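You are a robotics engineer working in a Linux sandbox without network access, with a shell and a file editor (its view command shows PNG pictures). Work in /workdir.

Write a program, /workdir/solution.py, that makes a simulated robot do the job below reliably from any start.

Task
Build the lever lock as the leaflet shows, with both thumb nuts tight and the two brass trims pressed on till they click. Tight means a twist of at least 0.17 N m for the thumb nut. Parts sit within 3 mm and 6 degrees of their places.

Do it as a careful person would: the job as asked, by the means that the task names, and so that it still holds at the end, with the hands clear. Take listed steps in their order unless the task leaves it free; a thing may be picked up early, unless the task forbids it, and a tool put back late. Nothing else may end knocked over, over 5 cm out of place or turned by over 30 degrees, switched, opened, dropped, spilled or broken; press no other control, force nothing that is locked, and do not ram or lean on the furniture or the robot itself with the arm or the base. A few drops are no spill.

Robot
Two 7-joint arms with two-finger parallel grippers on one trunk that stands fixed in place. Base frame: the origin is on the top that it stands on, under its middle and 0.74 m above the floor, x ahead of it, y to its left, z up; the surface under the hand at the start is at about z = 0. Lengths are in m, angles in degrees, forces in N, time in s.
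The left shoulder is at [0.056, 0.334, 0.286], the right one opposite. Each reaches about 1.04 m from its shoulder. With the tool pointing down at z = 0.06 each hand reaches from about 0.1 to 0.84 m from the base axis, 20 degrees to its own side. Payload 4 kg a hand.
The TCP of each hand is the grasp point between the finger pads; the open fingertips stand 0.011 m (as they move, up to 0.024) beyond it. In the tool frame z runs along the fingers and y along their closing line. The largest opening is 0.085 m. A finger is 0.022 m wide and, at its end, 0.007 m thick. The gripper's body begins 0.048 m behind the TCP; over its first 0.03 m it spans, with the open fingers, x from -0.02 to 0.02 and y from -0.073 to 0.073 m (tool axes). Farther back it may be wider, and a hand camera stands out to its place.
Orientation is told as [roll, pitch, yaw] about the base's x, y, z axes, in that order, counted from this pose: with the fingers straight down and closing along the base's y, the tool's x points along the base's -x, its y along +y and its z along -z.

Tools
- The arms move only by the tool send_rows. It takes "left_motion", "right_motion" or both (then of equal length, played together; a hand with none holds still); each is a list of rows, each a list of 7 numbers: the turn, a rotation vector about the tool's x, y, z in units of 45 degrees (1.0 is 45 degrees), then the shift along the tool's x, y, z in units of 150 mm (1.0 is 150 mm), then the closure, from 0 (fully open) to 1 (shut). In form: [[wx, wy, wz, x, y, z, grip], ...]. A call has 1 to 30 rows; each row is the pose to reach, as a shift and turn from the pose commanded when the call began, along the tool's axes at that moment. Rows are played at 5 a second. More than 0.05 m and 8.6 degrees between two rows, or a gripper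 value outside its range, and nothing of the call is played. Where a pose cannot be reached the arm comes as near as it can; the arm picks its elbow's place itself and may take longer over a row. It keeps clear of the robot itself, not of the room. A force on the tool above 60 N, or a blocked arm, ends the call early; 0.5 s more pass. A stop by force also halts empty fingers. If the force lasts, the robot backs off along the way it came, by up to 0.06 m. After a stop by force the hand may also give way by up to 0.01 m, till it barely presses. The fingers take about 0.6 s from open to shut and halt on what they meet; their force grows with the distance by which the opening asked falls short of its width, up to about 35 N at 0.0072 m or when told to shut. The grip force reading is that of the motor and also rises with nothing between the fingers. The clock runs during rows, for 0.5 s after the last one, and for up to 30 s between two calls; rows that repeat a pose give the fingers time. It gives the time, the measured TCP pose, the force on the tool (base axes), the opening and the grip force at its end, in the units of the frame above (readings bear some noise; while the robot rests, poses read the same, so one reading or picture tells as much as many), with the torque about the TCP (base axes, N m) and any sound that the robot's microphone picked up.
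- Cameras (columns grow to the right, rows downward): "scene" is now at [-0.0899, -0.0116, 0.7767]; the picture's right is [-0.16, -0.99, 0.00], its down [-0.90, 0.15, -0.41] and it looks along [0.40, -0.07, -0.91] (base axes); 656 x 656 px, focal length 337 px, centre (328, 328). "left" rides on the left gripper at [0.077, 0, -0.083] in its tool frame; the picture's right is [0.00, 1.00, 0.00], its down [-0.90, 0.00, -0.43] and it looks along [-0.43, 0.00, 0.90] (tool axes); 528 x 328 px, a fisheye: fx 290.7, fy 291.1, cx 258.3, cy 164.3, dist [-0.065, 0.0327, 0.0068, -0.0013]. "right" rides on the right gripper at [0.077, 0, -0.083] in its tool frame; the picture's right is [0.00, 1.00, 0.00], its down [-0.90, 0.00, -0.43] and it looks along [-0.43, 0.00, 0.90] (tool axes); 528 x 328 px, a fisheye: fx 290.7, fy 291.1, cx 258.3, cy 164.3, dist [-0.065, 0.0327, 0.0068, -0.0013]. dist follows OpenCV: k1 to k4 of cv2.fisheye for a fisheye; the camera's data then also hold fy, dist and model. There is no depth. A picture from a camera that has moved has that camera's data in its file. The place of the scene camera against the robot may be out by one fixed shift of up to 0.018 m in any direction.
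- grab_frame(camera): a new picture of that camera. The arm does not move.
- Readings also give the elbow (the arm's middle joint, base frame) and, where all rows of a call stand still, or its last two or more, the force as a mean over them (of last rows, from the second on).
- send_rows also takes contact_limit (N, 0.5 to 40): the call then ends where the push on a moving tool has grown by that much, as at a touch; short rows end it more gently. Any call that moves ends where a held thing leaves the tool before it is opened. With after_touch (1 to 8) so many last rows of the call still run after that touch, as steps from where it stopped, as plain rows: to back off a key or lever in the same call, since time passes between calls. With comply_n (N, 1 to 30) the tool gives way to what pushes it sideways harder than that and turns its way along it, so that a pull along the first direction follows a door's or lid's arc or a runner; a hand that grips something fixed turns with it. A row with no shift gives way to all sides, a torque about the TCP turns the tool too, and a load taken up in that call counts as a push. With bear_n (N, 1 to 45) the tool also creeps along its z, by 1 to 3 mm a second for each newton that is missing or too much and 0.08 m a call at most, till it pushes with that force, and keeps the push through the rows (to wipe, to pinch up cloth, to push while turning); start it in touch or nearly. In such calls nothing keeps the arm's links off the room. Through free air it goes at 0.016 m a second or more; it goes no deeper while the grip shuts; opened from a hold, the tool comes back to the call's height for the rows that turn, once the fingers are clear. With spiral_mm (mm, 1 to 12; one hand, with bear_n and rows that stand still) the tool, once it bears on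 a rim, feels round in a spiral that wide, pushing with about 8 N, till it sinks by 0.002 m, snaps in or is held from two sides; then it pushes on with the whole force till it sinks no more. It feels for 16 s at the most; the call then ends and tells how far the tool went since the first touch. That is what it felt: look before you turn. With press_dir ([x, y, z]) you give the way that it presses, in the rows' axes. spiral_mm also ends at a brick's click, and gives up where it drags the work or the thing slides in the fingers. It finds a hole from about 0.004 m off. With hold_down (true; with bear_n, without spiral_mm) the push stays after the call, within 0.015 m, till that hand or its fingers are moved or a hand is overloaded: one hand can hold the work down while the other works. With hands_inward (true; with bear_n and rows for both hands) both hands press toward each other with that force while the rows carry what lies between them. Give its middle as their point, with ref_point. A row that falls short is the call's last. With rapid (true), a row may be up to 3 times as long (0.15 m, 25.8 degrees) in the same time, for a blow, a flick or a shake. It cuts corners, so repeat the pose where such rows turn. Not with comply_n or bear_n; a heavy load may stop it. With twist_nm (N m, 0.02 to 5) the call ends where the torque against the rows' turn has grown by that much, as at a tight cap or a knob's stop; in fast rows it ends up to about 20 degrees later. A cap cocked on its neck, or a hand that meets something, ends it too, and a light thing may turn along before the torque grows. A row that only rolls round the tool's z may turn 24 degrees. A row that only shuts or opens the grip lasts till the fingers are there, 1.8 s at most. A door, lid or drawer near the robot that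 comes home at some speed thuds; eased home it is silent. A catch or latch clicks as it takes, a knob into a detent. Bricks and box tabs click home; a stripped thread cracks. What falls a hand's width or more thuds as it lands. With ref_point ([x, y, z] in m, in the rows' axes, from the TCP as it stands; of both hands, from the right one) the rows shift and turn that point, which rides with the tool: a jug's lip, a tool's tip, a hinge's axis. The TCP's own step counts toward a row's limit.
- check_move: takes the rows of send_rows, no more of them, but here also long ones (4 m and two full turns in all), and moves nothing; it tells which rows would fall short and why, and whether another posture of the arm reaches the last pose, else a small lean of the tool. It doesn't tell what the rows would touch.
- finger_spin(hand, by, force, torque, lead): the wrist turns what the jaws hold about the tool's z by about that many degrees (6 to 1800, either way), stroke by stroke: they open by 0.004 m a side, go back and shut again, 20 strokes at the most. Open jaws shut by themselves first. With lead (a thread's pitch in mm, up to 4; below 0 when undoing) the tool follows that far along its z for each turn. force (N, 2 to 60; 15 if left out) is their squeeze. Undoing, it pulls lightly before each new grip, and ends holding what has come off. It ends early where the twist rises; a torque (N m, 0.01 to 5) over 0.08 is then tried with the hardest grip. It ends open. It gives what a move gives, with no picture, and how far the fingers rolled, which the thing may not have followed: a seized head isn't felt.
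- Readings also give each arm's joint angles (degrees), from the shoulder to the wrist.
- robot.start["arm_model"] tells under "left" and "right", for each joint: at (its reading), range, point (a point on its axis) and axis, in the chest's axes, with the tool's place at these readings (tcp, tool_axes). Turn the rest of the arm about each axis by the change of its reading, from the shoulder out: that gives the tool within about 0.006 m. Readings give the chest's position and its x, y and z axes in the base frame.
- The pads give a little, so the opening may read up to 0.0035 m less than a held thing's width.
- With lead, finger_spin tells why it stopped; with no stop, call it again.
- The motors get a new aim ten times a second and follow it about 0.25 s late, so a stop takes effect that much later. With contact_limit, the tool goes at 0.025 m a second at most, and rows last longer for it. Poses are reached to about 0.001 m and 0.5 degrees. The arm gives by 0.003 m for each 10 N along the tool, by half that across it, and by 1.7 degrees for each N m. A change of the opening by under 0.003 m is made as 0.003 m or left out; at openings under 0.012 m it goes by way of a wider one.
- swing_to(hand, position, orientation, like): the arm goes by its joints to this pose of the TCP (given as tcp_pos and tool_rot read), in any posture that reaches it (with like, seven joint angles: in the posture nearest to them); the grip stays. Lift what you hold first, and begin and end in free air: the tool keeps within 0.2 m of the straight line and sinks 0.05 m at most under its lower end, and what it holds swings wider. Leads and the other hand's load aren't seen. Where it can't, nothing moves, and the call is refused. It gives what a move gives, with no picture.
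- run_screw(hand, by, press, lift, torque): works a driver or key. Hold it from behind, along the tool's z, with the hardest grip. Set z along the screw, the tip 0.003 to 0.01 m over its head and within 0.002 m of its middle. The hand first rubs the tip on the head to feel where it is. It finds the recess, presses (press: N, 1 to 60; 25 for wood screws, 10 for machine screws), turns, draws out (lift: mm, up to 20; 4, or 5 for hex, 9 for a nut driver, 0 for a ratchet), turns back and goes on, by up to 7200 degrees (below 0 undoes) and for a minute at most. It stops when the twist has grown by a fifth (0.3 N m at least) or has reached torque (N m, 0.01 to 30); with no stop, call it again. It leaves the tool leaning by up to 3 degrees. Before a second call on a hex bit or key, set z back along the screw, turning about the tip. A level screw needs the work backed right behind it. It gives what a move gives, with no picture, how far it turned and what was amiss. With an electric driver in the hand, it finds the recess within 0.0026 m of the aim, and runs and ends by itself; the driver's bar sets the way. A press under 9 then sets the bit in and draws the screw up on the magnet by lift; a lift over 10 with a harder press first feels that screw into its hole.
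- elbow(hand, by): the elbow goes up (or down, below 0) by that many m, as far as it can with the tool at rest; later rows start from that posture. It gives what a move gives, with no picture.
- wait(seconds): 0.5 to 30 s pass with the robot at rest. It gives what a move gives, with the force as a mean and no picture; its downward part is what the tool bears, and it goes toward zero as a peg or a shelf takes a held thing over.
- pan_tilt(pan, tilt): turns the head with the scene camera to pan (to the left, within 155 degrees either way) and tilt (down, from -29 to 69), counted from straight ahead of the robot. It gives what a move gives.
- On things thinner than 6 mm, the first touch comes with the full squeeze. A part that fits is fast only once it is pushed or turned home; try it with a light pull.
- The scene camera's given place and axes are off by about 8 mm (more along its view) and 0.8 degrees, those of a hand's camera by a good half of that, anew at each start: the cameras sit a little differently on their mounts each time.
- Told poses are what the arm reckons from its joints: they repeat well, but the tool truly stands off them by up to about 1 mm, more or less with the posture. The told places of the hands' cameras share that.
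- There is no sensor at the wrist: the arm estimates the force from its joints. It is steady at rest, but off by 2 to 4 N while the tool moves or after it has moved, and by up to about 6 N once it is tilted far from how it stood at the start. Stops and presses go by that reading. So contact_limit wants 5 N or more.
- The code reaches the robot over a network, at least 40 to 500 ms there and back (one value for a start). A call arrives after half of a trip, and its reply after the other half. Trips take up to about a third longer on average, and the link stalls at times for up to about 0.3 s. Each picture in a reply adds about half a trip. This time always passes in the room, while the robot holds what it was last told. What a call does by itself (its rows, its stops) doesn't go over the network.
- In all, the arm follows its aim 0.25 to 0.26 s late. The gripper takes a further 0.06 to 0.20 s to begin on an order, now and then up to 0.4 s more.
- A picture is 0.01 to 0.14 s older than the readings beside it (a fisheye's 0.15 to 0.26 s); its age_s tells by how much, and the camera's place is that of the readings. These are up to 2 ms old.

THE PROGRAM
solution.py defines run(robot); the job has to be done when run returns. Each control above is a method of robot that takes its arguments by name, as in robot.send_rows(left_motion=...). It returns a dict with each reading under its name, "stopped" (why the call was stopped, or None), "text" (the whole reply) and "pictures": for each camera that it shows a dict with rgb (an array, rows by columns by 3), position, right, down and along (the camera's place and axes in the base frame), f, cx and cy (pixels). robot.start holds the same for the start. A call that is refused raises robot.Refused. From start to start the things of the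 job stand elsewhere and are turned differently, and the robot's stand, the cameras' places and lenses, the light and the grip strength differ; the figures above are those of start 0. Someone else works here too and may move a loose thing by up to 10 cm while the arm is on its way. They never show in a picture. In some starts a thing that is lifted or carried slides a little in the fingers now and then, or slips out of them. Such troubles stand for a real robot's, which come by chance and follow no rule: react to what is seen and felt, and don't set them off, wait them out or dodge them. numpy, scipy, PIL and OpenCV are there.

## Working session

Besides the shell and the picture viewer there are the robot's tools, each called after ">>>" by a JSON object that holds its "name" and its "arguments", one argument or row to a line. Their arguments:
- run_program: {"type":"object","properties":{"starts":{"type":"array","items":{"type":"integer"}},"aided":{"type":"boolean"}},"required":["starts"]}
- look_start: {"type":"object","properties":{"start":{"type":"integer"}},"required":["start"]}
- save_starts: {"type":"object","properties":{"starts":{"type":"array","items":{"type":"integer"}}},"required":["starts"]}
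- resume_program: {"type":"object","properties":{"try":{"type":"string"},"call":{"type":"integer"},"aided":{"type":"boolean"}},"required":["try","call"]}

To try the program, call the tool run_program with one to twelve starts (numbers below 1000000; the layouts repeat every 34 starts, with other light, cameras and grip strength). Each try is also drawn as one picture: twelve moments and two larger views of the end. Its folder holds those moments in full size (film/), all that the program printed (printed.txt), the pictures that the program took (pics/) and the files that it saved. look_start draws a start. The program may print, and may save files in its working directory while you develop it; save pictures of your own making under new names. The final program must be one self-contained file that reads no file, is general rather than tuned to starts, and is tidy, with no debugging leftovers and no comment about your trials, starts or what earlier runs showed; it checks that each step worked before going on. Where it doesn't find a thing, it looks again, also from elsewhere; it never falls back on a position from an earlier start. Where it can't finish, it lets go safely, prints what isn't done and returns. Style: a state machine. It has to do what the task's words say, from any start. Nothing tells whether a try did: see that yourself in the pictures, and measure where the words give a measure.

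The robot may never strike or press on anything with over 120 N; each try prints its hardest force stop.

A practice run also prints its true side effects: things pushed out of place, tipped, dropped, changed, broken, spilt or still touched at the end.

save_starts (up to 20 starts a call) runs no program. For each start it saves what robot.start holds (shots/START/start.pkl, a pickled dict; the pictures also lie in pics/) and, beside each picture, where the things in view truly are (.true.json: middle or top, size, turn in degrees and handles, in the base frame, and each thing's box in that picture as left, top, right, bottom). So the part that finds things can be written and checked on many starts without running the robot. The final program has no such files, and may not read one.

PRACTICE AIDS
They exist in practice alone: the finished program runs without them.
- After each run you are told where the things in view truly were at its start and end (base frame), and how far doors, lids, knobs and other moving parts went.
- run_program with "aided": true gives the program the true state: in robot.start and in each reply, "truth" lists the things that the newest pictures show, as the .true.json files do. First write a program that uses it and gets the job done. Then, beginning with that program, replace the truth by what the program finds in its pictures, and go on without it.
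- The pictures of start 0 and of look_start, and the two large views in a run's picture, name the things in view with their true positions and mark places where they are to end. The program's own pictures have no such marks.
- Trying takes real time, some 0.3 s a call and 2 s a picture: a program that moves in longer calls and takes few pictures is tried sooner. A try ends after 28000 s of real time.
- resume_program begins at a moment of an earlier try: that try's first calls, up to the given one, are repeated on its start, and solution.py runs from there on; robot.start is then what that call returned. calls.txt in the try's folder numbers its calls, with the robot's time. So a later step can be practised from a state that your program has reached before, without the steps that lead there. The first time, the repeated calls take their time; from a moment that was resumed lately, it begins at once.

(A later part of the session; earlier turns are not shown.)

```bash
cd /workdir && cat src/50_limb.py src/60_arm.py
```

```text
# ----------------------------------------------------------------------------------------------
# The arms' kinematics, and routes that keep clear of the workplace and the robot
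# ----------------------------------------------------------------------------------------------

class Trouble(Exception):
    """A step did not go as planned."""


class NoWay(Trouble):
    """No safe motion was found; nothing has been touched."""


class Slipped(Trouble):
    """The part is no longer between the fingers."""


class Stuck(Exception):
    """The job cannot be finished."""


def tool_at(point, yaw, lean=0.0):
    """A tool pose that points down; a positive lean tips the wrist toward the hand's camera."""
    return planar(*point, yaw) @ turn(y=-lean) @ DOWN


def between(start, end, share):
    pose = start @ turn(*rotation_vector(inverse(start) @ end) * share)
    pose[:3, 3] = start[:3, 3] + (end[:3, 3] - start[:3, 3]) * share
    return pose


def zyz(rotation, flipped=False):
    """Three angles about z, y and z again; `flipped` picks the set whose middle angle is negative."""
    r, sign = rotation, -1 if flipped else 1
    return np.degrees([np.arctan2(sign * r[1, 2], sign * r[0, 2]), sign * np.arccos(np.clip(r[2, 2], -1, 1)),
                       np.arctan2(sign * r[2, 1], -sign * r[2, 0])])


class Limb:
    """One arm's joints, from the model that the robot tells."""

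    def __init__(self, model, chest):
        self.points, self.axes = (np.array(model["point"]) + chest) * 1000, unit(np.array(model["axis"]))
        self.at, self.limit = np.array(model["at"]), np.array(model["range"])[:, 1]
        self.tool = shift(*(np.array(model["tcp"]) + chest) * 1000)
        self.tool[:3, :3] = Rotation.from_matrix(np.array(model["tool_axes"]).T).as_matrix()
        sign = -np.sign(self.axes[0, 2])
        self.signs = np.array([-sign, 1, sign, 1, sign, 1, sign])
        self.shoulder = np.r_[self.points[0, :2], self.points[1, 2]]
        self.upper = abs((self.points[3] - self.points[1]) @ self.axes[2])
        self.fore = abs((self.points[5] - self.points[3]) @ self.axes[4])
        self.hand = abs((self.tool[:3, 3] - self.points[5]) @ self.axes[6])

    def frames(self, joints):
        """Each joint's point and axis, and the tool's pose."""
        motion, points, axes = np.eye(4), [], []
        for point, axis, angle in zip(self.points, self.axes, joints - self.at):
            points.append(apply(motion, point))
            axes.append(motion[:3, :3] @ axis)
            step = turn(*axis * angle)
            step[:3, 3] = point - step[:3, :3] @ point
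            motion = motion @ step
        return np.array(points), np.array(axes), motion @ self.tool

    def bearing(self, point):
        return float(np.degrees(np.arctan2(*(point[:2] - self.shoulder[:2])[::-1])))

    def bend(self, tool):
        """The elbow's angle for this tool pose; 0 or 180 where it is out of reach."""
        span = length(tool[:3, 3] - self.hand * tool[:3, 2] - self.shoulder)
        cosine = (span ** 2 - self.upper ** 2 - self.fore ** 2) / (2 * self.upper * self.fore)
        return float(np.degrees(np.arccos(np.clip(cosine, -1, 1))))

    def sketch(self, tool, swivel=0.0):
        """Rough joint angles for the pose, with the elbow swung aside by `swivel` from straight up."""
        bend = self.bend(tool)
        way = unit(tool[:3, 3] - self.hand * tool[:3, 2] - self.shoulder)
        up = turn(*way * swivel)[:3, :3] @ unit(UP - way * way[2])
        rise = np.arctan2(self.fore * np.sin(np.radians(bend)), self.upper + self.fore * np.cos(np.radians(bend)))
        z, y = np.cos(rise) * way + np.sin(rise) * up, np.cross(up, way)
        upper = np.c_[np.cross(y, z), y, z]
        shoulder = min(zyz(upper), zyz(upper, flipped=True), key=lambda angles: abs(angles[2]))
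        wrist = zyz((upper @ turn(y=bend)[:3, :3]).T @ (tool @ turn(z=180))[:3, :3])
        return np.r_[shoulder, bend, wrist] * self.signs

    def solve(self, joints, tool):
        """The joint angles next to the given ones that reach the pose."""
        for _ in range(3):
            points, axes, now = self.frames(joints)
            slopes = np.r_[np.radians(np.cross(axes, now[:3, 3] - points)).T, 5 * axes.T]
            error = np.r_[tool[:3, 3] - now[:3, 3], 5 * rotation_vector(tool @ inverse(now))]
            joints = joints + slopes.T @ np.linalg.solve(slopes @ slopes.T + 0.01 * np.eye(6), error)
        return joints

    def within(self, joints):
        return bool(np.all(np.abs(joints) <= self.limit - 1) and joints[3] >= 10 and joints[5] >= 10)

    def easy(self, joints):
        """Whether the posture keeps away from the joints' ends and from a straight elbow or wrist."""
        within = np.all(np.abs(joints) <= self.limit - (10, 5, 10, 2.5, 10, 5, 12))
        return bool(within and joints[3] >= 22 and joints[5] >= 14)


# Balls (x, y, z, radius) round the hand, in the tool's axes; the last five stand for the wide open fingers.
HAND_BALLS = np.array([(0, 0, -260, 48), (0, 0, -210, 45), (0, 0, -160, 43), (0, 0, -115, 42),
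                       (58, 22, -155, 30), (58, -22, -155, 30), (80, 0, -100, 22), (-42, 0, -102, 26),
                       (0, 50, -75, 26), (0, -50, -75, 26), (0, 48, -15, 30), (0, -48, -15, 30), (0, 0, 0, 26)])
TRAVEL_HEIGHT, CARRY_HEIGHT = 110, 30
LEAFLET_FOOT, LEAFLET_SLOPE, LEAFLET_TOP, WALL = 242, np.radians(30), 262, 440


def hand_balls(tool, load=NO_LOAD):
    balls = np.r_[HAND_BALLS, load]
    return np.c_[apply(tool, balls[:, :3]), balls[:, 3]]


def arm_balls(limb, joints, load=NO_LOAD):
    """Balls round the upper arm (the first seven), the forearm (the next five), the hand and its load."""
    points, _, tool = limb.frames(joints)
    return np.r_[np.c_[np.linspace(points[1], points[3], 7), np.full(7, 58)],
                 np.c_[np.linspace(points[3], points[5], 6)[1:], np.full(5, 54)], hand_balls(tool, load)]


def ball_gap(first, second):
    return float((cdist(first[:, :3], second[:, :3]) - first[:, 3:] - second[:, 3]).min())


def raised(tool, load=NO_LOAD, height=TRAVEL_HEIGHT + 4):
    """The pose straight above this one from which hand and load pass over all that lies on the bench."""
    balls = hand_balls(tool, load)
    return shift(z=max(0.0, height - (balls[:, 2] - balls[:, 3]).min())) @ tool


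def corner(*gaps):
    """The distance from a corner, given the distances from its faces."""
    return length(np.maximum(np.stack(gaps, -1), 0)) + np.minimum(np.max(gaps, 0), 0)


class Room:
    """What stands round the case (wall, leaflets, the neighbours' kits) and the robot's fixed parts."""

    def __init__(self, case, limbs):
        self.back = inverse(case)
        self.posts = [((0, 0), 24, 900), ((0, 0), 49, 45), ((0, 0), 36, 100), *((limb.shoulder[:2], 50, 335) for limb in limbs)]

    def workplace(self, points):
        """Each point's distance from the workplace's fixed things."""
        x, y, z = np.moveaxis(apply(self.back, points), -1, 0)
        before = (LEAFLET_FOOT - y) * np.cos(LEAFLET_SLOPE) + z * np.sin(LEAFLET_SLOPE)
        beside = np.min([np.abs(x - 2) - 218, 425 - x, x + 620], 0)
        leaflets = corner(np.maximum(before, z - LEAFLET_TOP), beside)
        return np.min([WALL - y, leaflets, corner(410 - x, z - 50), corner(x + 560, z - 130)], 0)

    def robot(self, points):
        """Each point's distance from the arms' feet and from the trunk with its plate and leaning mast."""
        x, y, z = np.moveaxis(points, -1, 0)
        plate = corner(np.abs(x + 19) - 92, np.abs(y) - 27, np.abs(z - 100) - 7)
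        mast = corner(np.hypot(x + 0.28 * (z - 106), y) - 22, 100 - z)
        return np.min([plate, mast, *(corner(length(points[..., :2] - place) - radius, z - top)
                                      for place, radius, top in self.posts)], 0)

    def clearance(self, points):
        """The least distance of these points from the room and the robot's fixed parts as they rise."""
        points = points + np.array([0, 50, 100])[:, None, None] * UP
        return min(self.workplace(points).min(), self.robot(points).min() - 3)

    def in_sight(self, eye, points, balls):
        """Which points are hidden from the eye neither by the room nor by the robot."""
        rays = np.linspace(points, eye, 30)[1:-5]
        gaps = [self.robot(rays), self.workplace(rays), *(length(rays - ball[:3]) - ball[3] for ball in balls)]
        return np.min(gaps, (0, 1)) > 0

    def gap(self, balls):
        """An arm's least distance from the room, the robot's fixed parts and itself."""
        centres, radii = balls[:, :3], balls[:, 3]
        return min((self.workplace(centres) - radii).min(), (self.robot(centres[3:]) - radii[3:]).min(),
                   ball_gap(balls[:5], balls[12:]))

    def stance(self, limb, tools, roomy=False):
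        """Postures along the tool poses, taken one after the other; None if there are no easy, clear ones.

        If `roomy`, there must be space to spare, even for wide open fingers."""
        gap, balls = (20, slice(None)) if roomy else (4, slice(-5))
        for swivel in 0, 12, -12, 25, -25, 40, -40:
            if not all(limb.easy(limb.sketch(tool, swivel)) for tool in (tools[-1], tools[0])):
                continue
            path = [limb.solve(limb.sketch(tools[0], swivel), tools[0])]
            for start, end in zip(tools, tools[1:]):
                path += [limb.solve(path[-1], between(start, end, 0.5))]
                path += [limb.solve(path[-1], end)]
            if all(limb.easy(joints) and self.gap(arm_balls(limb, joints)[balls]) >= gap for joints in path):
                return path
        return None

    def route(self, limb, start, goal, load=NO_LOAD, other=None, effort=2500):
        """Postures to swing through from start to goal, and the balls swept; None if there is no way."""
        def gap(joints):
            balls = arm_balls(limb, joints, load)
            return min(self.gap(balls), np.inf if other is None else ball_gap(balls, other) - 20,
                       (balls[:, 2] - balls[:, 3]).min() - TRAVEL_HEIGHT + 20)

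        def leg(a, b):
            return np.linspace(a, b, int(np.abs(b - a).max() / 5) + 3)

        def clear(a, b, least=10):
            return all(gap(joints) >= min(least, *(ends + length(joints - [start, goal]) / 4)) for joints in leg(a, b)[::-1])

        ends = np.array([gap(start), gap(goal)]) - 2
        plain = (way for way in self._detours(limb, start, goal, (200, 340, 480)) if all(clear(*ab, 15) for ab in zip(way, way[1:])))
        way = next(plain, None) or self._explore(limb, start, goal, clear, effort)
        if way is None:
            return None
        return ([joints for ab in zip(way, way[1:]) for joints in self._hops(limb, *ab)],
                np.concatenate([arm_balls(limb, joints, load) for ab in zip(way, way[1:]) for joints in leg(*ab)]))

    @staticmethod
    def _explore(limb, start, goal, clear, effort):
        """A way of clear legs, found by growing a tree of postures from each end; None if the trees do not meet."""
        random, trees = np.random.default_rng(), ([[start]], [[goal]])
        for count in range(effort):
            point = limb.shoulder + apply(turn(z=random.uniform(0, 360)), random.uniform((80, 0, -130), (480, 0, 280)))
            aim = limb.sketch(tool_at(point, *random.uniform((0, -30), (360, 30))), random.uniform(-50, 50))
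            branch = min(trees[count % 2], key=lambda branch: length(branch[-1] - aim))
            step = branch[-1] + (aim - branch[-1]) * min(1, random.uniform(15, 90) / length(aim - branch[-1]))
            if limb.within(step) and clear(branch[-1], step):
                trees[count % 2].append([*branch, step])
                rest = min(trees[1 - count % 2], key=lambda branch: length(branch[-1] - step))
                if clear(rest[-1], step):
                    left, way = [*branch, step, *rest[::-1]][::-1 if count % 2 else 1], [start]
                    while len(left) > 1:
                        left = left[next((k for k in range(len(left) - 1, 1, -1) if clear(left[0], left[k])), 1):]
                        way.append(left[0])
                    return way
        return None

    def skim(self, limb, start, goal, load, points, relief):
        """Postures a short way apart that take these points of hand and load just over the relief, from above the
        start to above the goal, and the balls swept; None if there is no such way."""
        def gap(joints):
            return min(self.gap(arm_balls(limb, joints, load)[:-len(load) - 5]),
                       8 + self.clearance(apply(limb.frames(joints)[2], points[::9])))

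        ends = [gap(joints) - 2 for joints in (start, goal)]
        steepest = max(180 - tilt_of(limb.frames(joints)[2]) for joints in (start, goal)) + 12
        for way in self._detours(limb, start, goal, (90,)):
            legs = [np.linspace(a, b, 4 * int(self._stride(limb, a, b) / 45 + 1) + 1)[1:] for a, b in zip(way, way[1:])]
            path = np.concatenate([[start], *legs])
            tools = np.array([limb.frames(joints)[2] for joints in path])
            if max(180 - tilt_of(tool) for tool in tools) > steepest:
                continue
            swept = points @ tools[:, :3, :3].transpose(0, 2, 1) + tools[:, None, :3, 3]
            heights = tools[:, 2, 3] + np.maximum(CARRY_HEIGHT - swept[..., 2].min(1), 10 - relief.headroom(swept, 12))
            stops = [limb.solve(path[k], shift(z=heights[max(k - 4, 0):k + 5].max() - tools[k, 2, 3]) @ tools[k])
                     for k in range(0, len(path), 4)]
            if all(limb.within(joints) and gap(joints) >= min(15, *np.add(ends, length(joints - [stops[0], stops[-1]]) / 3))
                   for joints in stops):
                return stops, np.concatenate([arm_balls(limb, joints, load) for joints in stops])
        return None

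    @staticmethod
    def _stride(limb, start, goal):
        """About how many mm the hand and its load travel in a swing."""
        tools = [limb.frames(joints)[2] for joints in np.linspace(start, goal, 5)]
        return sum(apart(a, b) @ (1, 1.3) for a, b in zip(tools, tools[1:]))

    @staticmethod
    def tucked(limb, joints, radius, height):
        """The posture with the hand upright at this radius and height, facing the way that these joints do."""
        bearing = np.radians(limb.bearing(limb.frames(joints)[0][5]))
        point = [*limb.shoulder[:2] + radius * np.array([np.cos(bearing), np.sin(bearing)]), height]
        return np.r_[limb.sketch(tool_at(point, 0))[:6], joints[6]]

    def _detours(self, limb, start, goal, heights):
        """Sequences of postures from start to goal, the shortest first."""
        ways = [[start, goal]]
        radii = [length(limb.frames(joints)[0][5, :2] - limb.shoulder[:2]) for joints in (start, goal)]
        for radius, height in itertools.product((None, 420, 300, 220, 170, 130), heights):
            a, b = (self.tucked(limb, joints, radius or min(own, 620), height) for joints, own in zip((start, goal), radii))
            ways += [start, (a + b) / 2, goal], [start, a, goal], [start, b, goal], [start, a, b, goal]
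        return sorted((way for way in ways if all(map(limb.within, way[1:-1]))),
                      key=lambda way: np.abs(np.diff(way, axis=0)).max(1).sum())

    def _hops(self, limb, start, goal):
        """Splits a swing until the tool keeps near the straight line in each part."""
        middle = (start + goal) / 2
        a, b, c = (limb.frames(joints)[2][:3, 3] for joints in (start, middle, goal))
        if length(b - (a + c) / 2) < 120 and b[2] > min(a[2], c[2]) - 25:
            return [goal]
        return self._hops(limb, start, middle) + self._hops(limb, middle, goal)


# ----------------------------------------------------------------------------------------------
# The robot's controls
# ----------------------------------------------------------------------------------------------

class Arm:
    def __init__(self, cell, side):
        self.cell, self.side = cell, side
        self.limb = Limb(cell.reading["arm_model"][side], np.array(cell.reading["chest position"]))
        self.aim, self.asked_opening = self.tool, WIDE
        self.mount, self.frames = CAMERA_MOUNT, []
        self.load, self.gripped = NO_LOAD, None
        self.lens = self.picture(cell.reading["pictures"][side])

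    def read(self, name):
        return np.array(self.cell.reading[f"{self.side}_{name}"], float)

    @property
    def tool(self):
        pose = shift(*self.read("tcp_pos") * 1000)
        pose[:3, :3] = Rotation.from_euler("xyz", self.read("tool_rot"), degrees=True).as_matrix()
        return pose @ DOWN

    @property
    def opening(self):
        return float(self.read("width")) * 1000

    @property
    def joints(self):
        return self.read("joint angles")

    @property
    def twist(self):
        """The torque round the upright on the hand, in N m: the mean of its reading and of what the arm's give tells."""
        return (self.read("wrist_torque")[2] + yaw_of(self.tool @ inverse(self.aim)) / 1.7) / 2

    @property
    def balls(self):
        return arm_balls(self.limb, self.joints, self.load)

    def play(self, poses, opening=None, **options):
        """Plays one row for each pose, with one opening or one for each; tells why the call was stopped, if it was."""
        openings = np.broadcast_to(self.asked_opening if opening is None else opening, len(poses))
        self.asked_opening = float(openings[-1])
        steps = [inverse(self.aim) @ pose for pose in poses]
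        rows = np.c_[[rotation_vector(step) / 45 for step in steps], [step[:3, 3] / 150 for step in steps],
                     np.clip(1 - openings / WIDE, 0, 1)].tolist()
        reply = self.cell.call("send_rows", **{f"{self.side}_motion": rows}, **options)
        stopped = reply["stopped"] or ("out of reach" in reply["text"] and "out of reach")
        if stopped and "row's line" in stopped:
            way = poses[-1][:3, 3] - self.aim[:3, 3]
            self.aim = between(self.aim, poses[-1], (self.tool[:3, 3] - self.aim[:3, 3]) @ way / (way @ way + 1e-9))
        else:
            self.aim = self.tool if stopped else poses[-1]
        self.check_grip(reply)
        return stopped

    def check_grip(self, reply):
        if self.gripped and ("left the tool" in (reply["stopped"] or "") or self.opening < 2):
            self.load, self.gripped = NO_LOAD, None
            raise Slipped(f"it slipped out of the {self.side} hand")
        if self.gripped and self.opening < self.gripped - 3.5:
            self.gripped = self.opening
            raise Trouble(f"it has turned in the {self.side} hand")

    def move(self, target, opening=None, step=45.0, rest=0, **options):
        """Goes straight to the target, `step` mm a row."""
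        start, change = self.aim, inverse(self.aim) @ target
        count = int(max(length(change[:3, 3]) / step, length(rotation_vector(change)) / 8)) + 1
        poses = [between(start, target, (row + 1) / count) for row in range(count)] + [target] * rest
        for first in range(0, len(poses), 30):
            stopped = self.play(poses[first:first + 30], opening, **options)
            if stopped:
                return stopped
        return None

    def feel(self, target, step=1.2):
        """Goes gently toward the target, until something stops it twice."""
        for _ in range(2):
            if not self.move(target, step=step, contact_limit=6) or length(self.aim[:3, 3] - target[:3, 3]) < 1.5:
                return

    def open(self, opening=WIDE):
        self.load, self.gripped = NO_LOAD, None
        if opening != self.asked_opening:
            self.play([self.aim] * 3, opening)

    def close_on(self, width):
        """Shuts the fingers; tells whether they met something of this width."""
        self.play([self.aim] * 3, 0)
        return self.holds(width)

    def holds(self, width):
        return abs(self.opening - width + 0.5) < 2.5

    def swing(self, joints, tool=None, halvings=3):
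        """Goes by the joints to this posture. A swing that is refused is made in halves or, if it is short, in rows."""
        tool = self.limb.frames(joints)[2] if tool is None else tool
        angles = Rotation.from_matrix((tool @ DOWN)[:3, :3]).as_euler("xyz", degrees=True)
        try:
            reply = self.cell.call("swing_to", hand=self.side, position=(tool[:3, 3] / 1000).tolist(),
                                   orientation=angles.tolist(), like=joints.tolist())
        except NoWay:
            if np.abs(joints - self.joints).max() > 25 and halvings:
                self.swing((joints + self.joints) / 2, None, halvings - 1)
                return self.swing(joints, tool, halvings - 1)
            if np.abs(joints - self.joints).max() > 25:
                raise
            stopped = self.move(tool, step=15, contact_limit=15)
        else:
            stopped = reply["stopped"]
            self.aim = self.tool if stopped else tool
            self.check_grip(reply)
        if stopped or length(self.tool[:3, 3] - tool[:3, 3]) > 15:
            raise Trouble(f"the {self.side} arm was stopped on its way")

    def rise(self):
        above = raised(self.aim, self.load)
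        if above[2, 3] > self.aim[2, 3] + 3:
            self.move(above, step=25)

    def picture(self, frame):
        """The frame as a picture from this hand; the first ones with open fingers also place the camera."""
        if self.opening > WIDE - 0.6 and len(self.frames) < 8:
            mount, worth = measure_mount([*self.frames, frame], self.mount if self.frames else None)
            if worth > 0.62:
                self.mount, self.frames = mount, [*self.frames, frame]
        picture = Picture(frame, self.side, self.tool, self.opening)
        picture.pose = self.tool @ self.mount
        return picture

    def look(self):
        time.sleep(0.3)
        picture = self.picture(self.cell.call("grab_frame", camera=self.side)["pictures"][self.side])
        picture.balls = np.r_[self.balls[:12], self.cell.other(self).balls]
        return picture


class Cell:
    """The robot with both arms, in its room."""

    def __init__(self, robot):
        self.robot, self.reading = robot, robot.start
        self.arms = [Arm(self, side) for side in ("left", "right")]
        self.room, self.sounds = None, set()

    def call(self, name, **arguments):
        try:
            reply = getattr(self.robot, name)(**arguments)
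        except self.robot.Refused as refusal:
            raise NoWay(f"{name} was refused: {refusal}") from None
        if "left_tcp_pos" in reply:
            self.reading = reply
        self.sounds.update(line[6:].strip() for line in reply["text"].splitlines() if line.startswith("heard:"))
        return reply

    def other(self, arm):
        return self.arms[arm is self.arms[0]]

    def travel(self, arm, tools, roomy=False):
        """Takes the hand to the first pose, in a posture from which it can go straight on to the others."""
        path = self.room.stance(arm.limb, tools, roomy)
        if path is None:
            raise NoWay(f"the {arm.side} hand does not reach there")
        arm.rise()
        route = self.room.route(arm.limb, arm.joints, path[0], arm.load)
        if route is None:
            raise NoWay(f"the {arm.side} hand finds no way there")
        stops, swept = route
        self.make_way(self.other(arm), np.concatenate([swept, *(arm_balls(arm.limb, joints) for joints in path)]))
        for joints in stops[:-1]:
            arm.swing(joints)
        arm.swing(stops[-1], tools[0])

    def passes(self, arm, tool):
        """Whether the arm can go straight to this pose from where it is, clear of the room and the other arm."""
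        joints = arm.joints
        for share in np.linspace(0.2, 1, 5):
            joints = arm.limb.solve(joints, between(arm.aim, tool, share))
            balls = arm_balls(arm.limb, joints, arm.load)
            if not arm.limb.easy(joints) or min(self.room.gap(balls), ball_gap(balls, self.other(arm).balls) - 15) < 8:
                return False
        return True

    def bring(self, arm, tools, points, things):
        """Like `travel`, for a hand whose load, with these points, is to stay low over the things on the bench."""
        path = self.room.stance(arm.limb, tools)
        ends = np.array([arm.aim[:3, 3], tools[0][:3, 3]])
        relief = Relief(ends.mean(0), things, length(ends[1] - ends[0]) / 2 + 350)
        route = path and self.room.skim(arm.limb, arm.joints, path[0], arm.load, points, relief)
        if not route:
            note("high carry")
            return self.travel(arm, [raised(tools[0], arm.load), *tools])
        stops, swept = route
        self.make_way(self.other(arm), np.concatenate([swept, *(arm_balls(arm.limb, joints) for joints in path)]))
        arm.move(shift(z=max(0, arm.limb.frames(stops[0])[2][2, 3] - arm.aim[2, 3])) @ arm.aim, step=8)
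        for joints in stops[1:]:
            arm.swing(joints)

    def make_way(self, arm, swept):
        """Parks the arm clear of the swept balls, if it is among them."""
        enough = min(35, ball_gap(arm.balls[:1], swept) - 8)
        if ball_gap(arm.balls, swept) > enough:
            return
        arm.rise()
        spots = []
        for bearing, radius, height in itertools.product(range(-160, 161, 16), (130, 200, 300, 420, 560), (340, 480)):
            joints = self.room.tucked(arm.limb, np.r_[bearing, 20, 0, 90, 0, 70, arm.joints[6]], radius, height)
            balls = arm_balls(arm.limb, joints, arm.load)
            gap = ball_gap(balls, swept)
            if gap > enough and self.room.gap(balls) > 20 and arm.limb.within(joints):
                behind = any(self.room.gap(arm_balls(arm.limb, share)) < 0 for share in np.linspace(joints, [0, *joints[1:]], 12))
                spots.append((np.abs(joints - arm.joints).max() - 0.4 * min(gap, 250) + 150 * behind, joints))
        spots = [joints for _, joints in sorted(spots, key=lambda spot: spot[0])]
        for joints, effort in (*zip(spots[:20], itertools.repeat(0)), *zip(spots[:9:4], itertools.repeat(1000))):
            route = self.room.route(arm.limb, arm.joints, joints, arm.load, self.other(arm).balls, effort)
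            if route:
                for stop in route[0]:
                    arm.swing(stop)
                return
        raise NoWay(f"the {arm.side} arm cannot make way")

    def stand_back(self, point):
        """Takes each arm away from the point and from the other arm, as far as that can be done."""
        for arm in self.arms:
            with contextlib.suppress(NoWay):
                self.make_way(arm, np.r_[[[*point, 200]], self.other(arm).balls[4:] + (0, 0, 0, 60)])
```

```bash
cd /workdir && cat src/65_views.py src/70_planning.py; cat dev/r_dev.py dev/r_inj.py build.sh
```

```text
# ----------------------------------------------------------------------------------------------
# Choosing views of the bench
# ----------------------------------------------------------------------------------------------

class Lookout:
    def __init__(self, cell):
        self.cell, self.clear, self.sight, self.screens = cell, {}, None, ()
        for arm in cell.arms:
            lens = arm.lens
            hidden = np.max([lens.silhouette(*finger) for finger in lens.fingers], 0)
            self.clear[arm] = cv2.erode(1 - hidden, np.ones((25, 25), np.uint8), borderValue=0).astype(bool)

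    def framed(self, arm, tool, spots):
        """Which spots lie near enough, well inside the picture and beside the fingers."""
        local, clear = apply(inverse(tool @ arm.mount), spots), self.clear[arm]
        pixels = np.clip(arm.lens.pixels(local).astype(int), 0, np.array(clear.shape[::-1]) - 1)
        return clear[pixels[:, 1], pixels[:, 0]] & (length(local) < self.sight)

    def shown(self, arm, tool, joints, spots):
        """Which of those are hidden neither by the robot nor by a leaflet or the screens."""
        shown = self.framed(arm, tool, spots)
        balls = np.r_[arm_balls(arm.limb, joints)[:12], self.cell.other(arm).balls]
        eye = (tool @ arm.mount)[:3, 3]
        shown[shown] = self.cell.room.in_sight(eye, spots[shown], balls) & ~hidden_by(self.screens, spots[shown], eye)
        return shown

    def views(self, spots, height, avoid=()):
        """Arms and tool poses that show the most spots for the least travel, best first."""
        cells = np.unique(np.round((spots - spots.mean(0))[:, :2] / 90), axis=0) * 90 + spots.mean(0)[:2]
        options = []
        for arm, place, yaw, lean in itertools.product(self.cell.arms, cells, range(0, 360, 30), (-15, 10)):
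            ahead = 77 - (height + 83) * np.tan(np.radians(15 + lean))
            tool = tool_at(apply(planar(*place, height, yaw), [ahead, 0, 0]), yaw, lean)
            joints = arm.limb.sketch(tool)
            eye = (tool @ arm.mount)[:3, 3]
            if 22 < joints[3] < 142 and all(length(eye - other) > 70 for other in avoid):
                cost = 1 + np.abs(joints - arm.joints).max() / 120 + 0.2 * (lean > 0)
                options.append((-self.framed(arm, tool, spots).sum() / cost, len(options), cost, arm, tool))
        heapq.heapify(options)
        while options and options[0][0] < 0:
            _, index, cost, arm, tool = heapq.heappop(options)
            if cost is None:
                yield arm, tool
                continue
            path = self.cell.room.stance(arm.limb, [tool], roomy=True)
            if path:
                crowded = ball_gap(arm_balls(arm.limb, path[0]), self.cell.other(arm).balls) < 35
                count = (self.framed(arm, tool, spots) if crowded else self.shown(arm, tool, path[0], spots)).sum()
                heapq.heappush(options, (-count / (cost + crowded), index, None, arm, tool))

    def look(self, spots, height, avoid=(), sight=450, screens=()):
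        """Takes the best picture of the spots from within `sight` of them; gives it with the spots that it shows."""
        self.sight, self.screens = sight, screens
        for arm, tool in itertools.islice(self.views(spots, height, avoid), 12):
            try:
                self.cell.travel(arm, [tool], roomy=True)
            except NoWay:
                continue
            arm.open()
            return arm.look(), self.shown(arm, arm.tool, arm.joints, spots)
        raise NoWay("no camera gets a view of that place")


# ----------------------------------------------------------------------------------------------
# Choosing how to hold a part so that it can be both taken and put in its place
# ----------------------------------------------------------------------------------------------

# Ways to hold a part, as arrays: the tool's poses in the part's axes, the part's widths and the costs.
Holds = collections.namedtuple("Holds", "tools widths costs")
Stand = collections.namedtuple("Stand", "cost tool opening pose")
Plan = collections.namedtuple("Plan", "cost part arm held width take put final")

LEANS = [0, *(sign * lean for lean in (5, 10, 15, 20, *range(28, 180, 8)) for sign in (1, -1))]
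STEEPEST = 60.5
STROKE, POKE = 96, 13


def holds_from(rows):
    return Holds(*map(np.array, zip(*rows)))


@functools.cache
def holds_of(kind, rescue=False):
    """All ways to hold the part; those that have less of it between the pads cost more."""
    rows = []
    for grip, side, lean in itertools.product([*kind.grips, *kind.rescue * rescue], (-90, 90)[:1 + kind.turns % 2], LEANS):
        closing = turn(y=90) if grip.yaw is None else turn(z=grip.yaw)
        tool = shift(*grip.point) @ closing @ tool_at((0, 0, 0), side, lean)
        acrosses = (0, 4, -4, 7.5, -7.5, 9, -9)[:7 if rescue else 5]
        for (rank, share), across in itertools.product(enumerate((1, 0.78, 0.57, 0.42, 0.25)), acrosses):
            if grip.depth * share > 2:
                rows.append((tool @ shift(across, 0, grip.depth * share - tip_depth(grip.width)), grip.width,
                             grip.cost + 0.6 * rank + abs(across) / 5 + 4 * (kind is KNOB and lean < -10)))
    return holds_from(rows)


def way_out(tool):
    """The steepest direction in which the pads slide off what they hold."""
    return unit(UP - tool[:3, 1] * tool[2, 1])


def backed(tool, distance):
    return shift(*way_out(tool) * distance) @ tool


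def swung(start, end):
    """The shortest turn from one direction to another."""
    return turn(*unit(np.cross(start, end) + (1e-9, 0, 0)) * np.degrees(np.arccos(np.clip(start @ end, -1, 1))))


def load_of(kind, held):
    """Balls round a part that is held in this pose of the tool's axes."""
    box = np.array(list(itertools.product(*np.linspace(kind.shape.points.min(0), kind.shape.points.max(0), 3).T)))
    return np.c_[apply(held, box), np.full(len(box), 4)]


@functools.cache
def outer_faces(kind):
    """The faces of the part's hull, each as its normal divided by its distance from the centre of mass."""
    planes = np.unique(ConvexHull(kind.shape.points - kind.shape.centre).equations.round(3), axis=0)
    return planes[:, :3] / -planes[:, 3:]


def tumbles(kind, tool, width, tried):
    """Ways to let go of a part that is held so: the directions in its axes that point down, the heights and the costs.

    What counts most is how near to a good rest the part will topple. Directions near the `tried` ones cost more."""
    good = np.array([-(rest @ twin)[2, :3] for rest in kind.rests[:None if kind in (KEY, KNOB) else 1] for twin in kind.twins])
    slants = [(turn(z=yaw) @ turn(y=slant))[:3, 2] for slant in (25, 42, 55) for yaw in range(0, 360, 45)]
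    downs = np.r_[[good[np.argmax(good @ tool[:3, 2])]], np.array([UP, *slants]) @ tool[:3, :3].T]
    faces, landed = outer_faces(kind), downs[:, None] + 0.13 * np.r_[np.eye(3), -np.eye(3)]
    for _ in range(6):
        landed = unit(faces[np.argmax(landed @ faces.T, -1)])
    part, hand = ((points @ downs.T).max(0) for points in (kind.shape.points, apply(tool, hand_corners(width + 10))))
    heights, upright = np.maximum(0, 0.8 + hand - part), downs @ tool[:3, 2]
    costs = 12 * np.arccos(np.clip((landed @ good.T).max(-1), -1, 1)).mean(1) + 2 * np.arccos(np.clip((downs @ good.T).max(1), -1, 1))
    costs += 4 * sum(downs @ old > 0.96 for old in tried)
    usable = (upright > 0.52) & (np.ptp(kind.shape.points @ downs.T, axis=0) < 100)
    return downs, heights, np.where(usable, costs + heights / 3 + 2 * (1 - upright), np.inf)


def strokes(nut, tool):
    """The poses between which the tool turns to run the nut down."""
    return [about(nut, share * STROKE) @ tool for share in (-0.5, 0, 0.5)]


class Site:
    """A pose at which a part is to be taken or put, among the things round it.

    At its `seat` in the lock a steep slant costs more, and a nut needs room for the hand's strokes.
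    Only the holds with the indices `among` are thought of. In a tight spot the fingers may come down `askew`,
    opened wider, and turn the part by that angle as they shut. Their closing line may slope by the sine `roll`.
    Tool poses near the `failed` ones cost more. The pads open by `play` more than the part's width as they pass it."""

    def __init__(self, room, kind, pose, things, holds, failed, seat=False, among=slice(None), askew=0, roll=0.6, play=1.5):
        self.room, self.kind, self.pose, self.holds, self.failed, self.seat = room, kind, pose, holds, failed, seat
        self.around, self.owns, self.play = Relief(apply(pose, kind.middle), things), {}, play
        self.wider, pose = round(26 * np.tan(np.radians(abs(askew)))), about(pose @ shift(*kind.middle), askew) @ pose
        self.poses, self.known, self.unreached = pose @ np.array(kind.twins), {}, set()
        slants = np.full((len(holds.costs), len(self.poses)), np.inf)
        if not askew or self.around.headroom(apply(pose, 0.8 * kind.shape.points + 0.2 * kind.middle)) > 0:
            slants[among] = self._slants(self.poses @ holds.tools[among, None], holds.widths[among, None] + self.wider, roll)
        self.costs = slants / 12 + (np.maximum(slants - 20, 0) / 6 if seat else 0) + np.sqrt(abs(askew)) / 2
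        self.floors = self.costs.min(1)
        self.fingers = functools.cache(self._fingers)

    def _own_room(self, points, way=UP):
        """How far the points could go on against this direction before one of them meets the part itself."""
        key = tuple(np.round(way * 30))
        if key not in self.owns:
            frame = shift(z=300) @ swung(way, UP) @ shift(*-apply(self.pose, self.kind.middle))
            self.owns[key] = frame, Relief(frame[:3, 3] * 0, [(self.kind.shape, frame @ self.pose)])
        frame, relief = self.owns[key]
        return relief.headroom(apply(frame, points))

    def _slants(self, tools, widths, roll):
        """How much each of these tool poses slants, the closing line's slope counted in; infinite where it is of no use."""
        slants, slopes = np.degrees(np.arccos(np.clip(-tools[..., 2, 2], -1, 1))), np.abs(tools[..., 2, 1])
        usable = (slants <= STEEPEST) & (slopes < roll)
        for width in np.unique(widths):
            some = usable & (widths == width)
            near, clear = (hand_corners(width + play) @ tools[some][:, :3, :3].transpose(0, 2, 1) + tools[some][:, None, :3, 3]
                           for play in (1.5, self.play))
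            usable[some] = (self.around.headroom(near) > 0) & ((self._own_room(clear) > 0) | (slopes[some] > 0.03))
        return np.where(usable, slants + 20 * slopes, np.inf)

    def _fingers(self, hold, twin):
        """The cost of the cramped room that the fingers have here, and how far to open them; None if they have none."""
        tool, width = self.poses[twin] @ self.holds.tools[hold], self.holds.widths[hold] + self.wider
        way = way_out(tool)
        if self._own_room(apply(tool, hand_points(width + self.play)), way) < 0:
            return None
        for cost, spare, margin in ((0, 10, 3), (0.3, 6, 2.5), (0.8, 4.5, 1.5), (1.6, 4, 0.5), (3, 3, 0), (6, 1, 0)):
            points = apply(tool, hand_points(width - self.wider, width + spare))
            swept = points + np.arange(0, 61 if way[2] < 0.999 else 1, 10)[:, None, None] * way
            if self.around.headroom(swept, margin).min() > 0.4 and self._own_room(points[-2 * len(FINGER_BODY.points):], way) > 0:
                if self.room.clearance(points[::7]) > margin:
                    cost += sum(3 for old in self.failed if np.all(apart(old, tool) < (8, 12)))
                    return cost, max(width + max(spare, 3), 12.5)
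        return None

    def reached(self, arm, stand):
        """Whether the arm can come down to this stand."""
        tool = stand.tool
        attitude = arm.side, *np.round(tool[:3, :3] * 20).ravel()
        if attitude not in self.unreached:
            turns = strokes(stand.pose, tool) if self.seat and self.kind is NUT else []
            way = [backed(tool, 45), tool] if abs(tool[2, 1]) > 0.05 else [tool]
            if self.room.stance(arm.limb, [raised(way[0], load_of(self.kind, inverse(tool) @ stand.pose)), *way, *turns]):
                return True
        self.unreached.add(attitude)
        return False

    def stand(self, arm, hold):
        """The best way for this arm to stand here with the hold of this index; None if there is none."""
        if (arm.side, hold) not in self.known:
            options = []
            for twin in np.flatnonzero(np.isfinite(self.costs[hold])):
                tool = self.poses[twin] @ self.holds.tools[hold]
                bend = arm.limb.bend(tool)
                room = self.fingers(hold, twin) if 22 < bend < 146 else None
                if room:
                    roll = abs(arm.limb.sketch(tool)[6])
                    ease = max(0, 45 - bend) / 15 + max(0, bend - 135) / 10 + roll / 400 + max(0, roll - 150) / 8
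                    ease += np.interp(length(tool[:2, 3] - arm.limb.shoulder[:2] * (1, -1)), (80, 140, 280), (12, 1.4, 0))
                    options.append(Stand(room[0] + ease + self.costs[hold, twin], tool, room[1], self.poses[twin]))
            options.sort(key=lambda option: option.cost)
            self.known[arm.side, hold] = next((option for option in options if self.reached(arm, option)), None)
        return self.known[arm.side, hold]

    def handy(self, arms):
        """Indices of the holds that can be used here, as far as the tool's attitude tells."""
        holds, found = np.argsort(self.holds.costs + self.floors)[:np.isfinite(self.floors).sum()], set()
        attitudes = list(map(tuple, np.round(self.holds.tools[holds, :3, :3], 2).reshape(-1, 9)))
        for hold, attitude in zip(holds, attitudes):
            if attitude not in found and any(self.stand(arm, hold) for arm in arms):
                found.add(attitude)
        return holds[[attitude in found for attitude in attitudes]]


def best_plan(arms, part, here, there, limit=np.inf):
    """The cheapest way under the limit for one arm to bring the part from one site to the other, or None."""
    best, holds = None, here.holds
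    floors = holds.costs + here.floors + there.floors
    for hold in np.argsort(floors):
        if floors[hold] >= limit:
            break
        for arm in arms:
            put = there.stand(arm, hold)
            take = put and here.stand(arm, hold)
            if take and holds.costs[hold] + take.cost + put.cost < limit:
                limit = holds.costs[hold] + take.cost + put.cost
                best = Plan(limit, part, arm, inverse(holds.tools[hold]), holds.widths[hold], take, put, there.seat)
    return best


class Planner:
    def __init__(self, bench):
        self.bench, self.failed, self.tumbled = bench, [], []

    def site(self, part, pose, holds=None, **options):
        return Site(self.bench.room, part.kind, pose, self.bench.things(part), holds or holds_of(part.kind), self.failed, **options)

    def free_spots(self, part):
        """Places on the bench where the part can be set down, those with most room and nearest the case first."""
        spots = apply(self.bench.case, grid(range(-400, 341, 30), range(-280, 181, 30), 0))
        things = [apply(self.bench.case, CASE.points[::5]), *(other.points for other in self.bench.loose if other is not part)]
        room = self.bench.room
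        gaps = np.min([cdist(spots[:, :2], np.concatenate(things)[:, :2]).min(1), room.workplace(spots),
                       room.robot(spots + 100 * UP) - 40], 0) - part.kind.radius
        covered = np.any([Delaunay(points[:, :2]).find_simplex(spots[:, :2]) >= 0 for points in things], 0)
        costs = length(spots - self.bench.case[:3, 3]) - 5 * np.minimum(gaps, 50)
        return spaced((spots[index] for index in np.argsort(costs) if gaps[index] > 12 and not covered[index]), 80)

    def stops(self, part, spot):
        """The poses in which the part can rest at this spot."""
        return [planar(*spot, yaw) @ rest for rest in part.kind.rests
                for yaw in range(0, 360 // (part.kind.turns if abs(rest[2, 2]) > 0.99 else 1), 45)]

    def plan(self, arms, parts, goal):
        """How to bring one of the parts to the goal, or else to a stop on the way; None if there is no way."""
        first = parts[0]
        if first.strayed and first.kind not in (KEY, KNOB) and first.kind.tilt(first.pose) > 12:
            return self.rescue(arms, first)
        there = self.site(first, goal, seat=True)
        best = self._cheapest(arms, [(part, self.site(part, part.pose)) for part in parts], there)
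        if not best or best.take.opening < best.width + 3.5:
            skews = [(part, self.site(part, part.pose, askew=askew)) for askew in (12, -12, 24, -24, 36, -36)
                     for part in parts if part.kind.turns < ROUND or 10 < tilt_of(part.pose) < 170]
            best = self._cheapest(arms, skews, there, best)
        return best or self.rescue(arms, first)

    def _cheapest(self, arms, heres, there, best=None):
        for part, here in heres:
            best = best_plan(arms, part, here, there, best.cost if best else np.inf) or best
        if best and (best.cost < 10 or len(heres) > 2):
            return best
        puts, limit = there.handy(arms), best.cost - 3 if best else np.inf
        for part, here in heres:
            takes = here.handy(arms)
            for count, spot in enumerate(self.free_spots(part)[:8] if len(takes) and len(puts) else []):
                if best and count > 2 - len(heres):
                    break
                for stop in self.stops(part, spot):
                    second = best_plan(arms, part, self.site(part, stop, among=puts), there, limit)
                    first = second and best_plan(arms, part, here, self.site(part, stop, among=takes), limit - second.cost)
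                    if first:
                        best, limit = first, first.cost + second.cost - 1
        return best

    def stand(self, plan, pose, **options):
        """The stand for the plan's arm and hold with the part in this pose; None if there is none."""
        holds = holds_from([(inverse(plan.held), plan.width, 0)])
        return self.site(plan.part, pose, holds, play=4, **options).stand(plan.arm, 0)

    def rescue(self, arms, part):
        """How to take a part that lies badly and to let it go at a free spot, as near to upright as can be; or None."""
        holds, best, tried = holds_of(part.kind, rescue=True), None, set()
        ends = functools.cache(lambda hold: tumbles(part.kind, holds.tools[hold], holds.widths[hold], self.tumbled)[2].min())
        for askew in (0, 15, -15, 30, -30):
            here = self.site(part, part.pose, holds, askew=askew)
            floors = {hold: holds.costs[hold] + here.floors[hold] + ends(hold) for hold in np.flatnonzero(np.isfinite(here.floors))}
            for hold, arm in itertools.product(sorted(floors, key=floors.get), arms):
                limit, attitude = best.cost if best else np.inf, (arm.side, *np.round(holds.tools[hold, :3, :3], 2).ravel())
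                if floors[hold] >= limit or len(tried) > (8 if best else 40):
                    break
                take = attitude not in tried and here.stand(arm, hold)
                if take and holds.costs[hold] + take.cost + ends(hold) < limit:
                    tried.add(attitude)
                    best = self.way_down(Plan(holds.costs[hold] + take.cost, part, arm, inverse(holds.tools[hold]),
                                              holds.widths[hold], take, None, False), limit) or best
        return best

    def way_down(self, plan, limit=np.inf):
        """The plan changed so that it lets the held part go on the bench; None if that cannot be done under the limit."""
        kind, spots = plan.part.kind, self.free_spots(plan.part)[:6]
        for down, height, cost in sorted(zip(*tumbles(kind, inverse(plan.held), plan.width, self.tumbled)), key=lambda way: way[2]):
            for spot in spots if plan.cost + cost < limit else []:
                poses = (planar(*spot[:2], height, yaw) @ kind.resting(swung(down, -UP)) for yaw in range(0, 360, 45))
                if stands := [stand for pose in poses if (stand := self.stand(plan, pose, roll=0.85))]:
                    return plan._replace(cost=plan.cost + cost, put=min(stands, key=lambda stand: stand.cost), final=False)
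        return None

    def pokes(self, arms, part):
        """Arms and tool poses that have both fingertips on a fitted part, beside its hole; the best first."""
        top = *part.kind.middle[:2], part.kind.shape.high[2] + 1
        holds = holds_from([(tool_at(top, yaw, lean) @ shift(-11 * np.sign(lean), 0, -tip_depth(POKE)), POKE, 0)
                            for yaw in range(0, 360 // part.kind.turns, 30) for lean in LEANS[:11]])
        site = self.site(part, part.pose, holds)
        options = [(stand.cost + rank - tilt_of(stand.tool) / 4, arm, stand.tool) for rank, arm in enumerate(arms)
                   for hold in range(len(holds.costs)) if (stand := site.stand(arm, hold))]
        if not options:
            raise NoWay("no hand gets there to press")
        return [option[1:] for option in sorted(options, key=lambda option: option[0])]


# ---- development harness ----
import pickle, glob, os, json, traceback
np.set_printoptions(precision=2,suppress=True,linewidth=200)
_G=dict(n=0,calls=0,pic=0,job=None,state='')
_KINDS={K.name:K for K in [s[0] for s in STEPS]+BOARDS}
def _fmt(a):
    if isinstance(a,(float,np.floating)): return '%.2f'%a
    if isinstance(a,np.ndarray): return '['+' '.join('%.2f'%x for x in a.ravel())+']'
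    return str(a)
def note(*a):
    with open('log.txt','a') as f: f.write('%d %.0fs '%(_G['calls'],_G.get('t',0))+' '.join(map(_fmt,a))+'\n')
def show(pic,items,s=3):
    im=cv2.resize(np.ascontiguousarray(pic.rgb[:,:,::-1]),None,fx=s,fy=s,interpolation=cv2.INTER_CUBIC)
    for k,(sh,T) in enumerate(items):
        idx,_=pic.visible(sh,T,[o for o in items if o[0] is not sh])
        for q in pic.project(apply(T,sh.points[idx]))*s+(s-1)/2:
            cv2.circle(im,tuple(np.round(q*16).astype(int)),9,[(0,255,0),(255,0,255),(0,0,255),(255,255,0)][k%4],-1,cv2.LINE_AA,4)
    cv2.imwrite('o%03d_%s.jpg'%(_G['pic'],_G['state']),cv2.rotate(im,cv2.ROTATE_180),[1,88])
class _P(pickle.Pickler):
    def persistent_id(self,o):
        if isinstance(o,Kind): return ('K',o.name)
        if o is _G['robot']: return ('R',)
        if isinstance(o,type) and globals().get(o.__name__) is o and o.__module__==Job.__module__: return ('T',o.__name__)
        if isinstance(o,Shape):
            for k,v in globals().items():
                if v is o: return ('T',k)
            for k,v in _KINDS.items():
                if v.shape is o: return ('S',k)
    def reducer_override(self,o):
        if isinstance(o,Picture):
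            d={k:v for k,v in vars(o).items() if k in('camera','tool','opening','fingers','rgb','focal','centre','fisheye','told','pose','balls')}
            d['tints']={}
            return object.__new__,(Picture,),d
        return NotImplemented
class _U(pickle.Unpickler):
    def persistent_load(self,p):
        return _KINDS[p[1]] if p[0]=='K' else _G['robot'] if p[0]=='R' else _KINDS[p[1]].shape if p[0]=='S' else globals()[p[1]]
Picture.image=functools.cached_property(lambda s:s.rgb.astype(np.float32)); Picture.image.__set_name__(Picture,'image')
def _dump(o,f):
    with open(f,'wb') as h: _P(h).dump(o)
def _load(f):
    with open(f,'rb') as h: return _U(h).load()
_call=Cell.call
def _logged(self,name,**k):
    try: r=_call(self,name,**k)
    except NoWay as e: note('REFUSED',name,e,{a:np.round(b,3).tolist() if a!='hand' else b for a,b in k.items() if 'motion' not in a}); raise
    finally: _G['calls']+=1
    _G['t']=r.get('time_s',_G.get('t',0)); _G['last']=r
    extra=[l for l in r.get('text','').split('\n') if not l.startswith(('left','right','time_s','chest','head pan','taken','stopped','strokes','fingers rolled'))]
    if r.get('stopped') and 'as much as was asked' not in r['stopped'] or extra: note('!!',name,r.get('stopped'),extra)
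    with open('text.txt','a') as f: f.write('#%d %s %s\n%s\n'%(_G['calls'],name,{a:b for a,b in k.items() if 'motion' not in a},r.get('text','')))
    return r
Cell.call=_logged
_play=Arm.play
def _played(self,poses,*a,**k):
    r=_play(self,poses,*a,**k)
    with open('aims.txt','a') as f: f.write(json.dumps([_G['calls'],self.side,bool(r),poses[-1].tolist(),self.tool.tolist(),self.joints.tolist(),self.read('ft_force').tolist()])+'\n')
    return r
Arm.play=_played
_look=Arm.look
def _saved(self):
    p=_look(self); _G['pic']+=1; _dump(p,'p%03d_%s.pkl'%(_G['pic'],_G['state'])); return p
Arm.look=_saved
def _key(r): return '%.4f_%.4f_%.1f'%(sum(r['left_tcp_pos']),sum(r['right_tcp_pos']),r['time_s'])
def _hook(job,state):
    _G['state']=state.__name__; _G['job']=job
    if _G.get('last') and job.bench:
        keep=job.cell.reading; job.cell.reading={k:v for k,v in keep.items() if k not in('pictures','truth')}
        os.makedirs('st',exist_ok=True); f='st/%s.pkl'%_key(keep)
        if not os.path.exists(f): _dump((job,state.__name__,_G['calls'],_G['pic']),f)
        job.cell.reading=keep
    note('>>',state.__name__,len(job.bench.fitted) if job.bench else '')
def _wrap(name):
    f=getattr(Job,name)
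    @functools.wraps(f)
    def g(self,*a):
        if _G.get('depth'): return f(self,*a)
        _hook(self,g); t0=time.process_time(); _G['depth']=1
        try:
            if STOP(self,name): return None
            return f(self,*a)
        except (Trouble,Stuck) as e: note('TROUBLE',name,e); raise
        except Exception: note('EXCEPTION',traceback.format_exc()); raise
        finally:
            _G['depth']=0
            if time.process_time()-t0>8: note('cpu',time.process_time()-t0)
    setattr(Job,name,g)
def STOP(job,name): return False
_run=run
def run(robot):
    _G['robot']=robot
    for n in STATES: _wrap(n)
    try:
        if robot.start['time_s']>0.5:
            num=lambda k:np.array(list(map(float,k.split('_'))))*(100,100,1)
            f=min(sorted(glob.glob('/workdir/runs/*_%s/st/*.pkl'%os.getcwd().split('_')[-1]),reverse=True),key=lambda f:round(length(num(os.path.basename(f)[:-4])-num(_key(robot.start))),1))
            note('key',_key(robot.start))
            job,name,_G['calls'],_G['pic']=_load(f); job.cell.reading=robot.start; note('resumed',f)
            job.run(RESUME(job,name))
        else: _run(robot)
    except Exception: note(traceback.format_exc()); print(traceback.format_exc()[-600:])
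def RESUME(job,name): return getattr(job,name)
STATES='find_case survey seek examine accept note_slip pass_over choose approach grasp gauge carry align insert screw press release inspect note_done recover set_down give_up finish'.split()


# ---- injected drops ----
_START=int(os.getcwd().split('start')[-1]); _R=np.random.default_rng(_START)
_EVERY=int(open('/workdir/dev/every.txt').read())
_DROPS={s:(_R.choice(['lift','mid','mid','case','high']),_R.uniform(0.15,0.95)) for s in range(20) if (s+_START)%_EVERY==0}
def _drop(job,where):
    arm=job.arm; note('INJECT',job.kind.name,where,apply(inverse(job.bench.case),apply(arm.tool@job.plan.held,job.kind.middle)))
    g=arm.gripped; arm.gripped=None; arm.play([arm.aim]*4,arm.opening+10); arm.gripped=g; arm.play([arm.aim]*3,0)
    note('INJECT failed',arm.opening)
_bring=Cell.bring
def _brought(self,arm,tools,points,things):
    job=_G['job']; d=_DROPS.pop(len(job.bench.fitted),None)
    if not d: return _bring(self,arm,tools,points,things)
    if d[0]=='lift': _drop(job,'lift')
    if d[0]=='high': arm.move(shift(z=25)@arm.aim,step=8); _drop(job,'high')
    total=length((tools[0]-arm.aim)[:2,3]); sw=Arm.swing
    def swing(a,*x):
        sw(a,*x)
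        if a is arm and d[0]=='mid' and length((tools[0]-arm.aim)[:2,3])<d[1]*total: _drop(job,'mid')
    Arm.swing=swing
    try: _bring(self,arm,tools,points,things)
    finally: Arm.swing=sw
    _drop(job,'case')
Cell.bring=_brought
#!/bin/bash
# build.sh [extra dev file] : concatenates src into solution.py
cat /workdir/src/[1-8]*.py "$@" > /workdir/solution.py
python -c "import ast,sys; ast.parse(open('/workdir/solution.py').read())" && wc -l /workdir/solution.py
```

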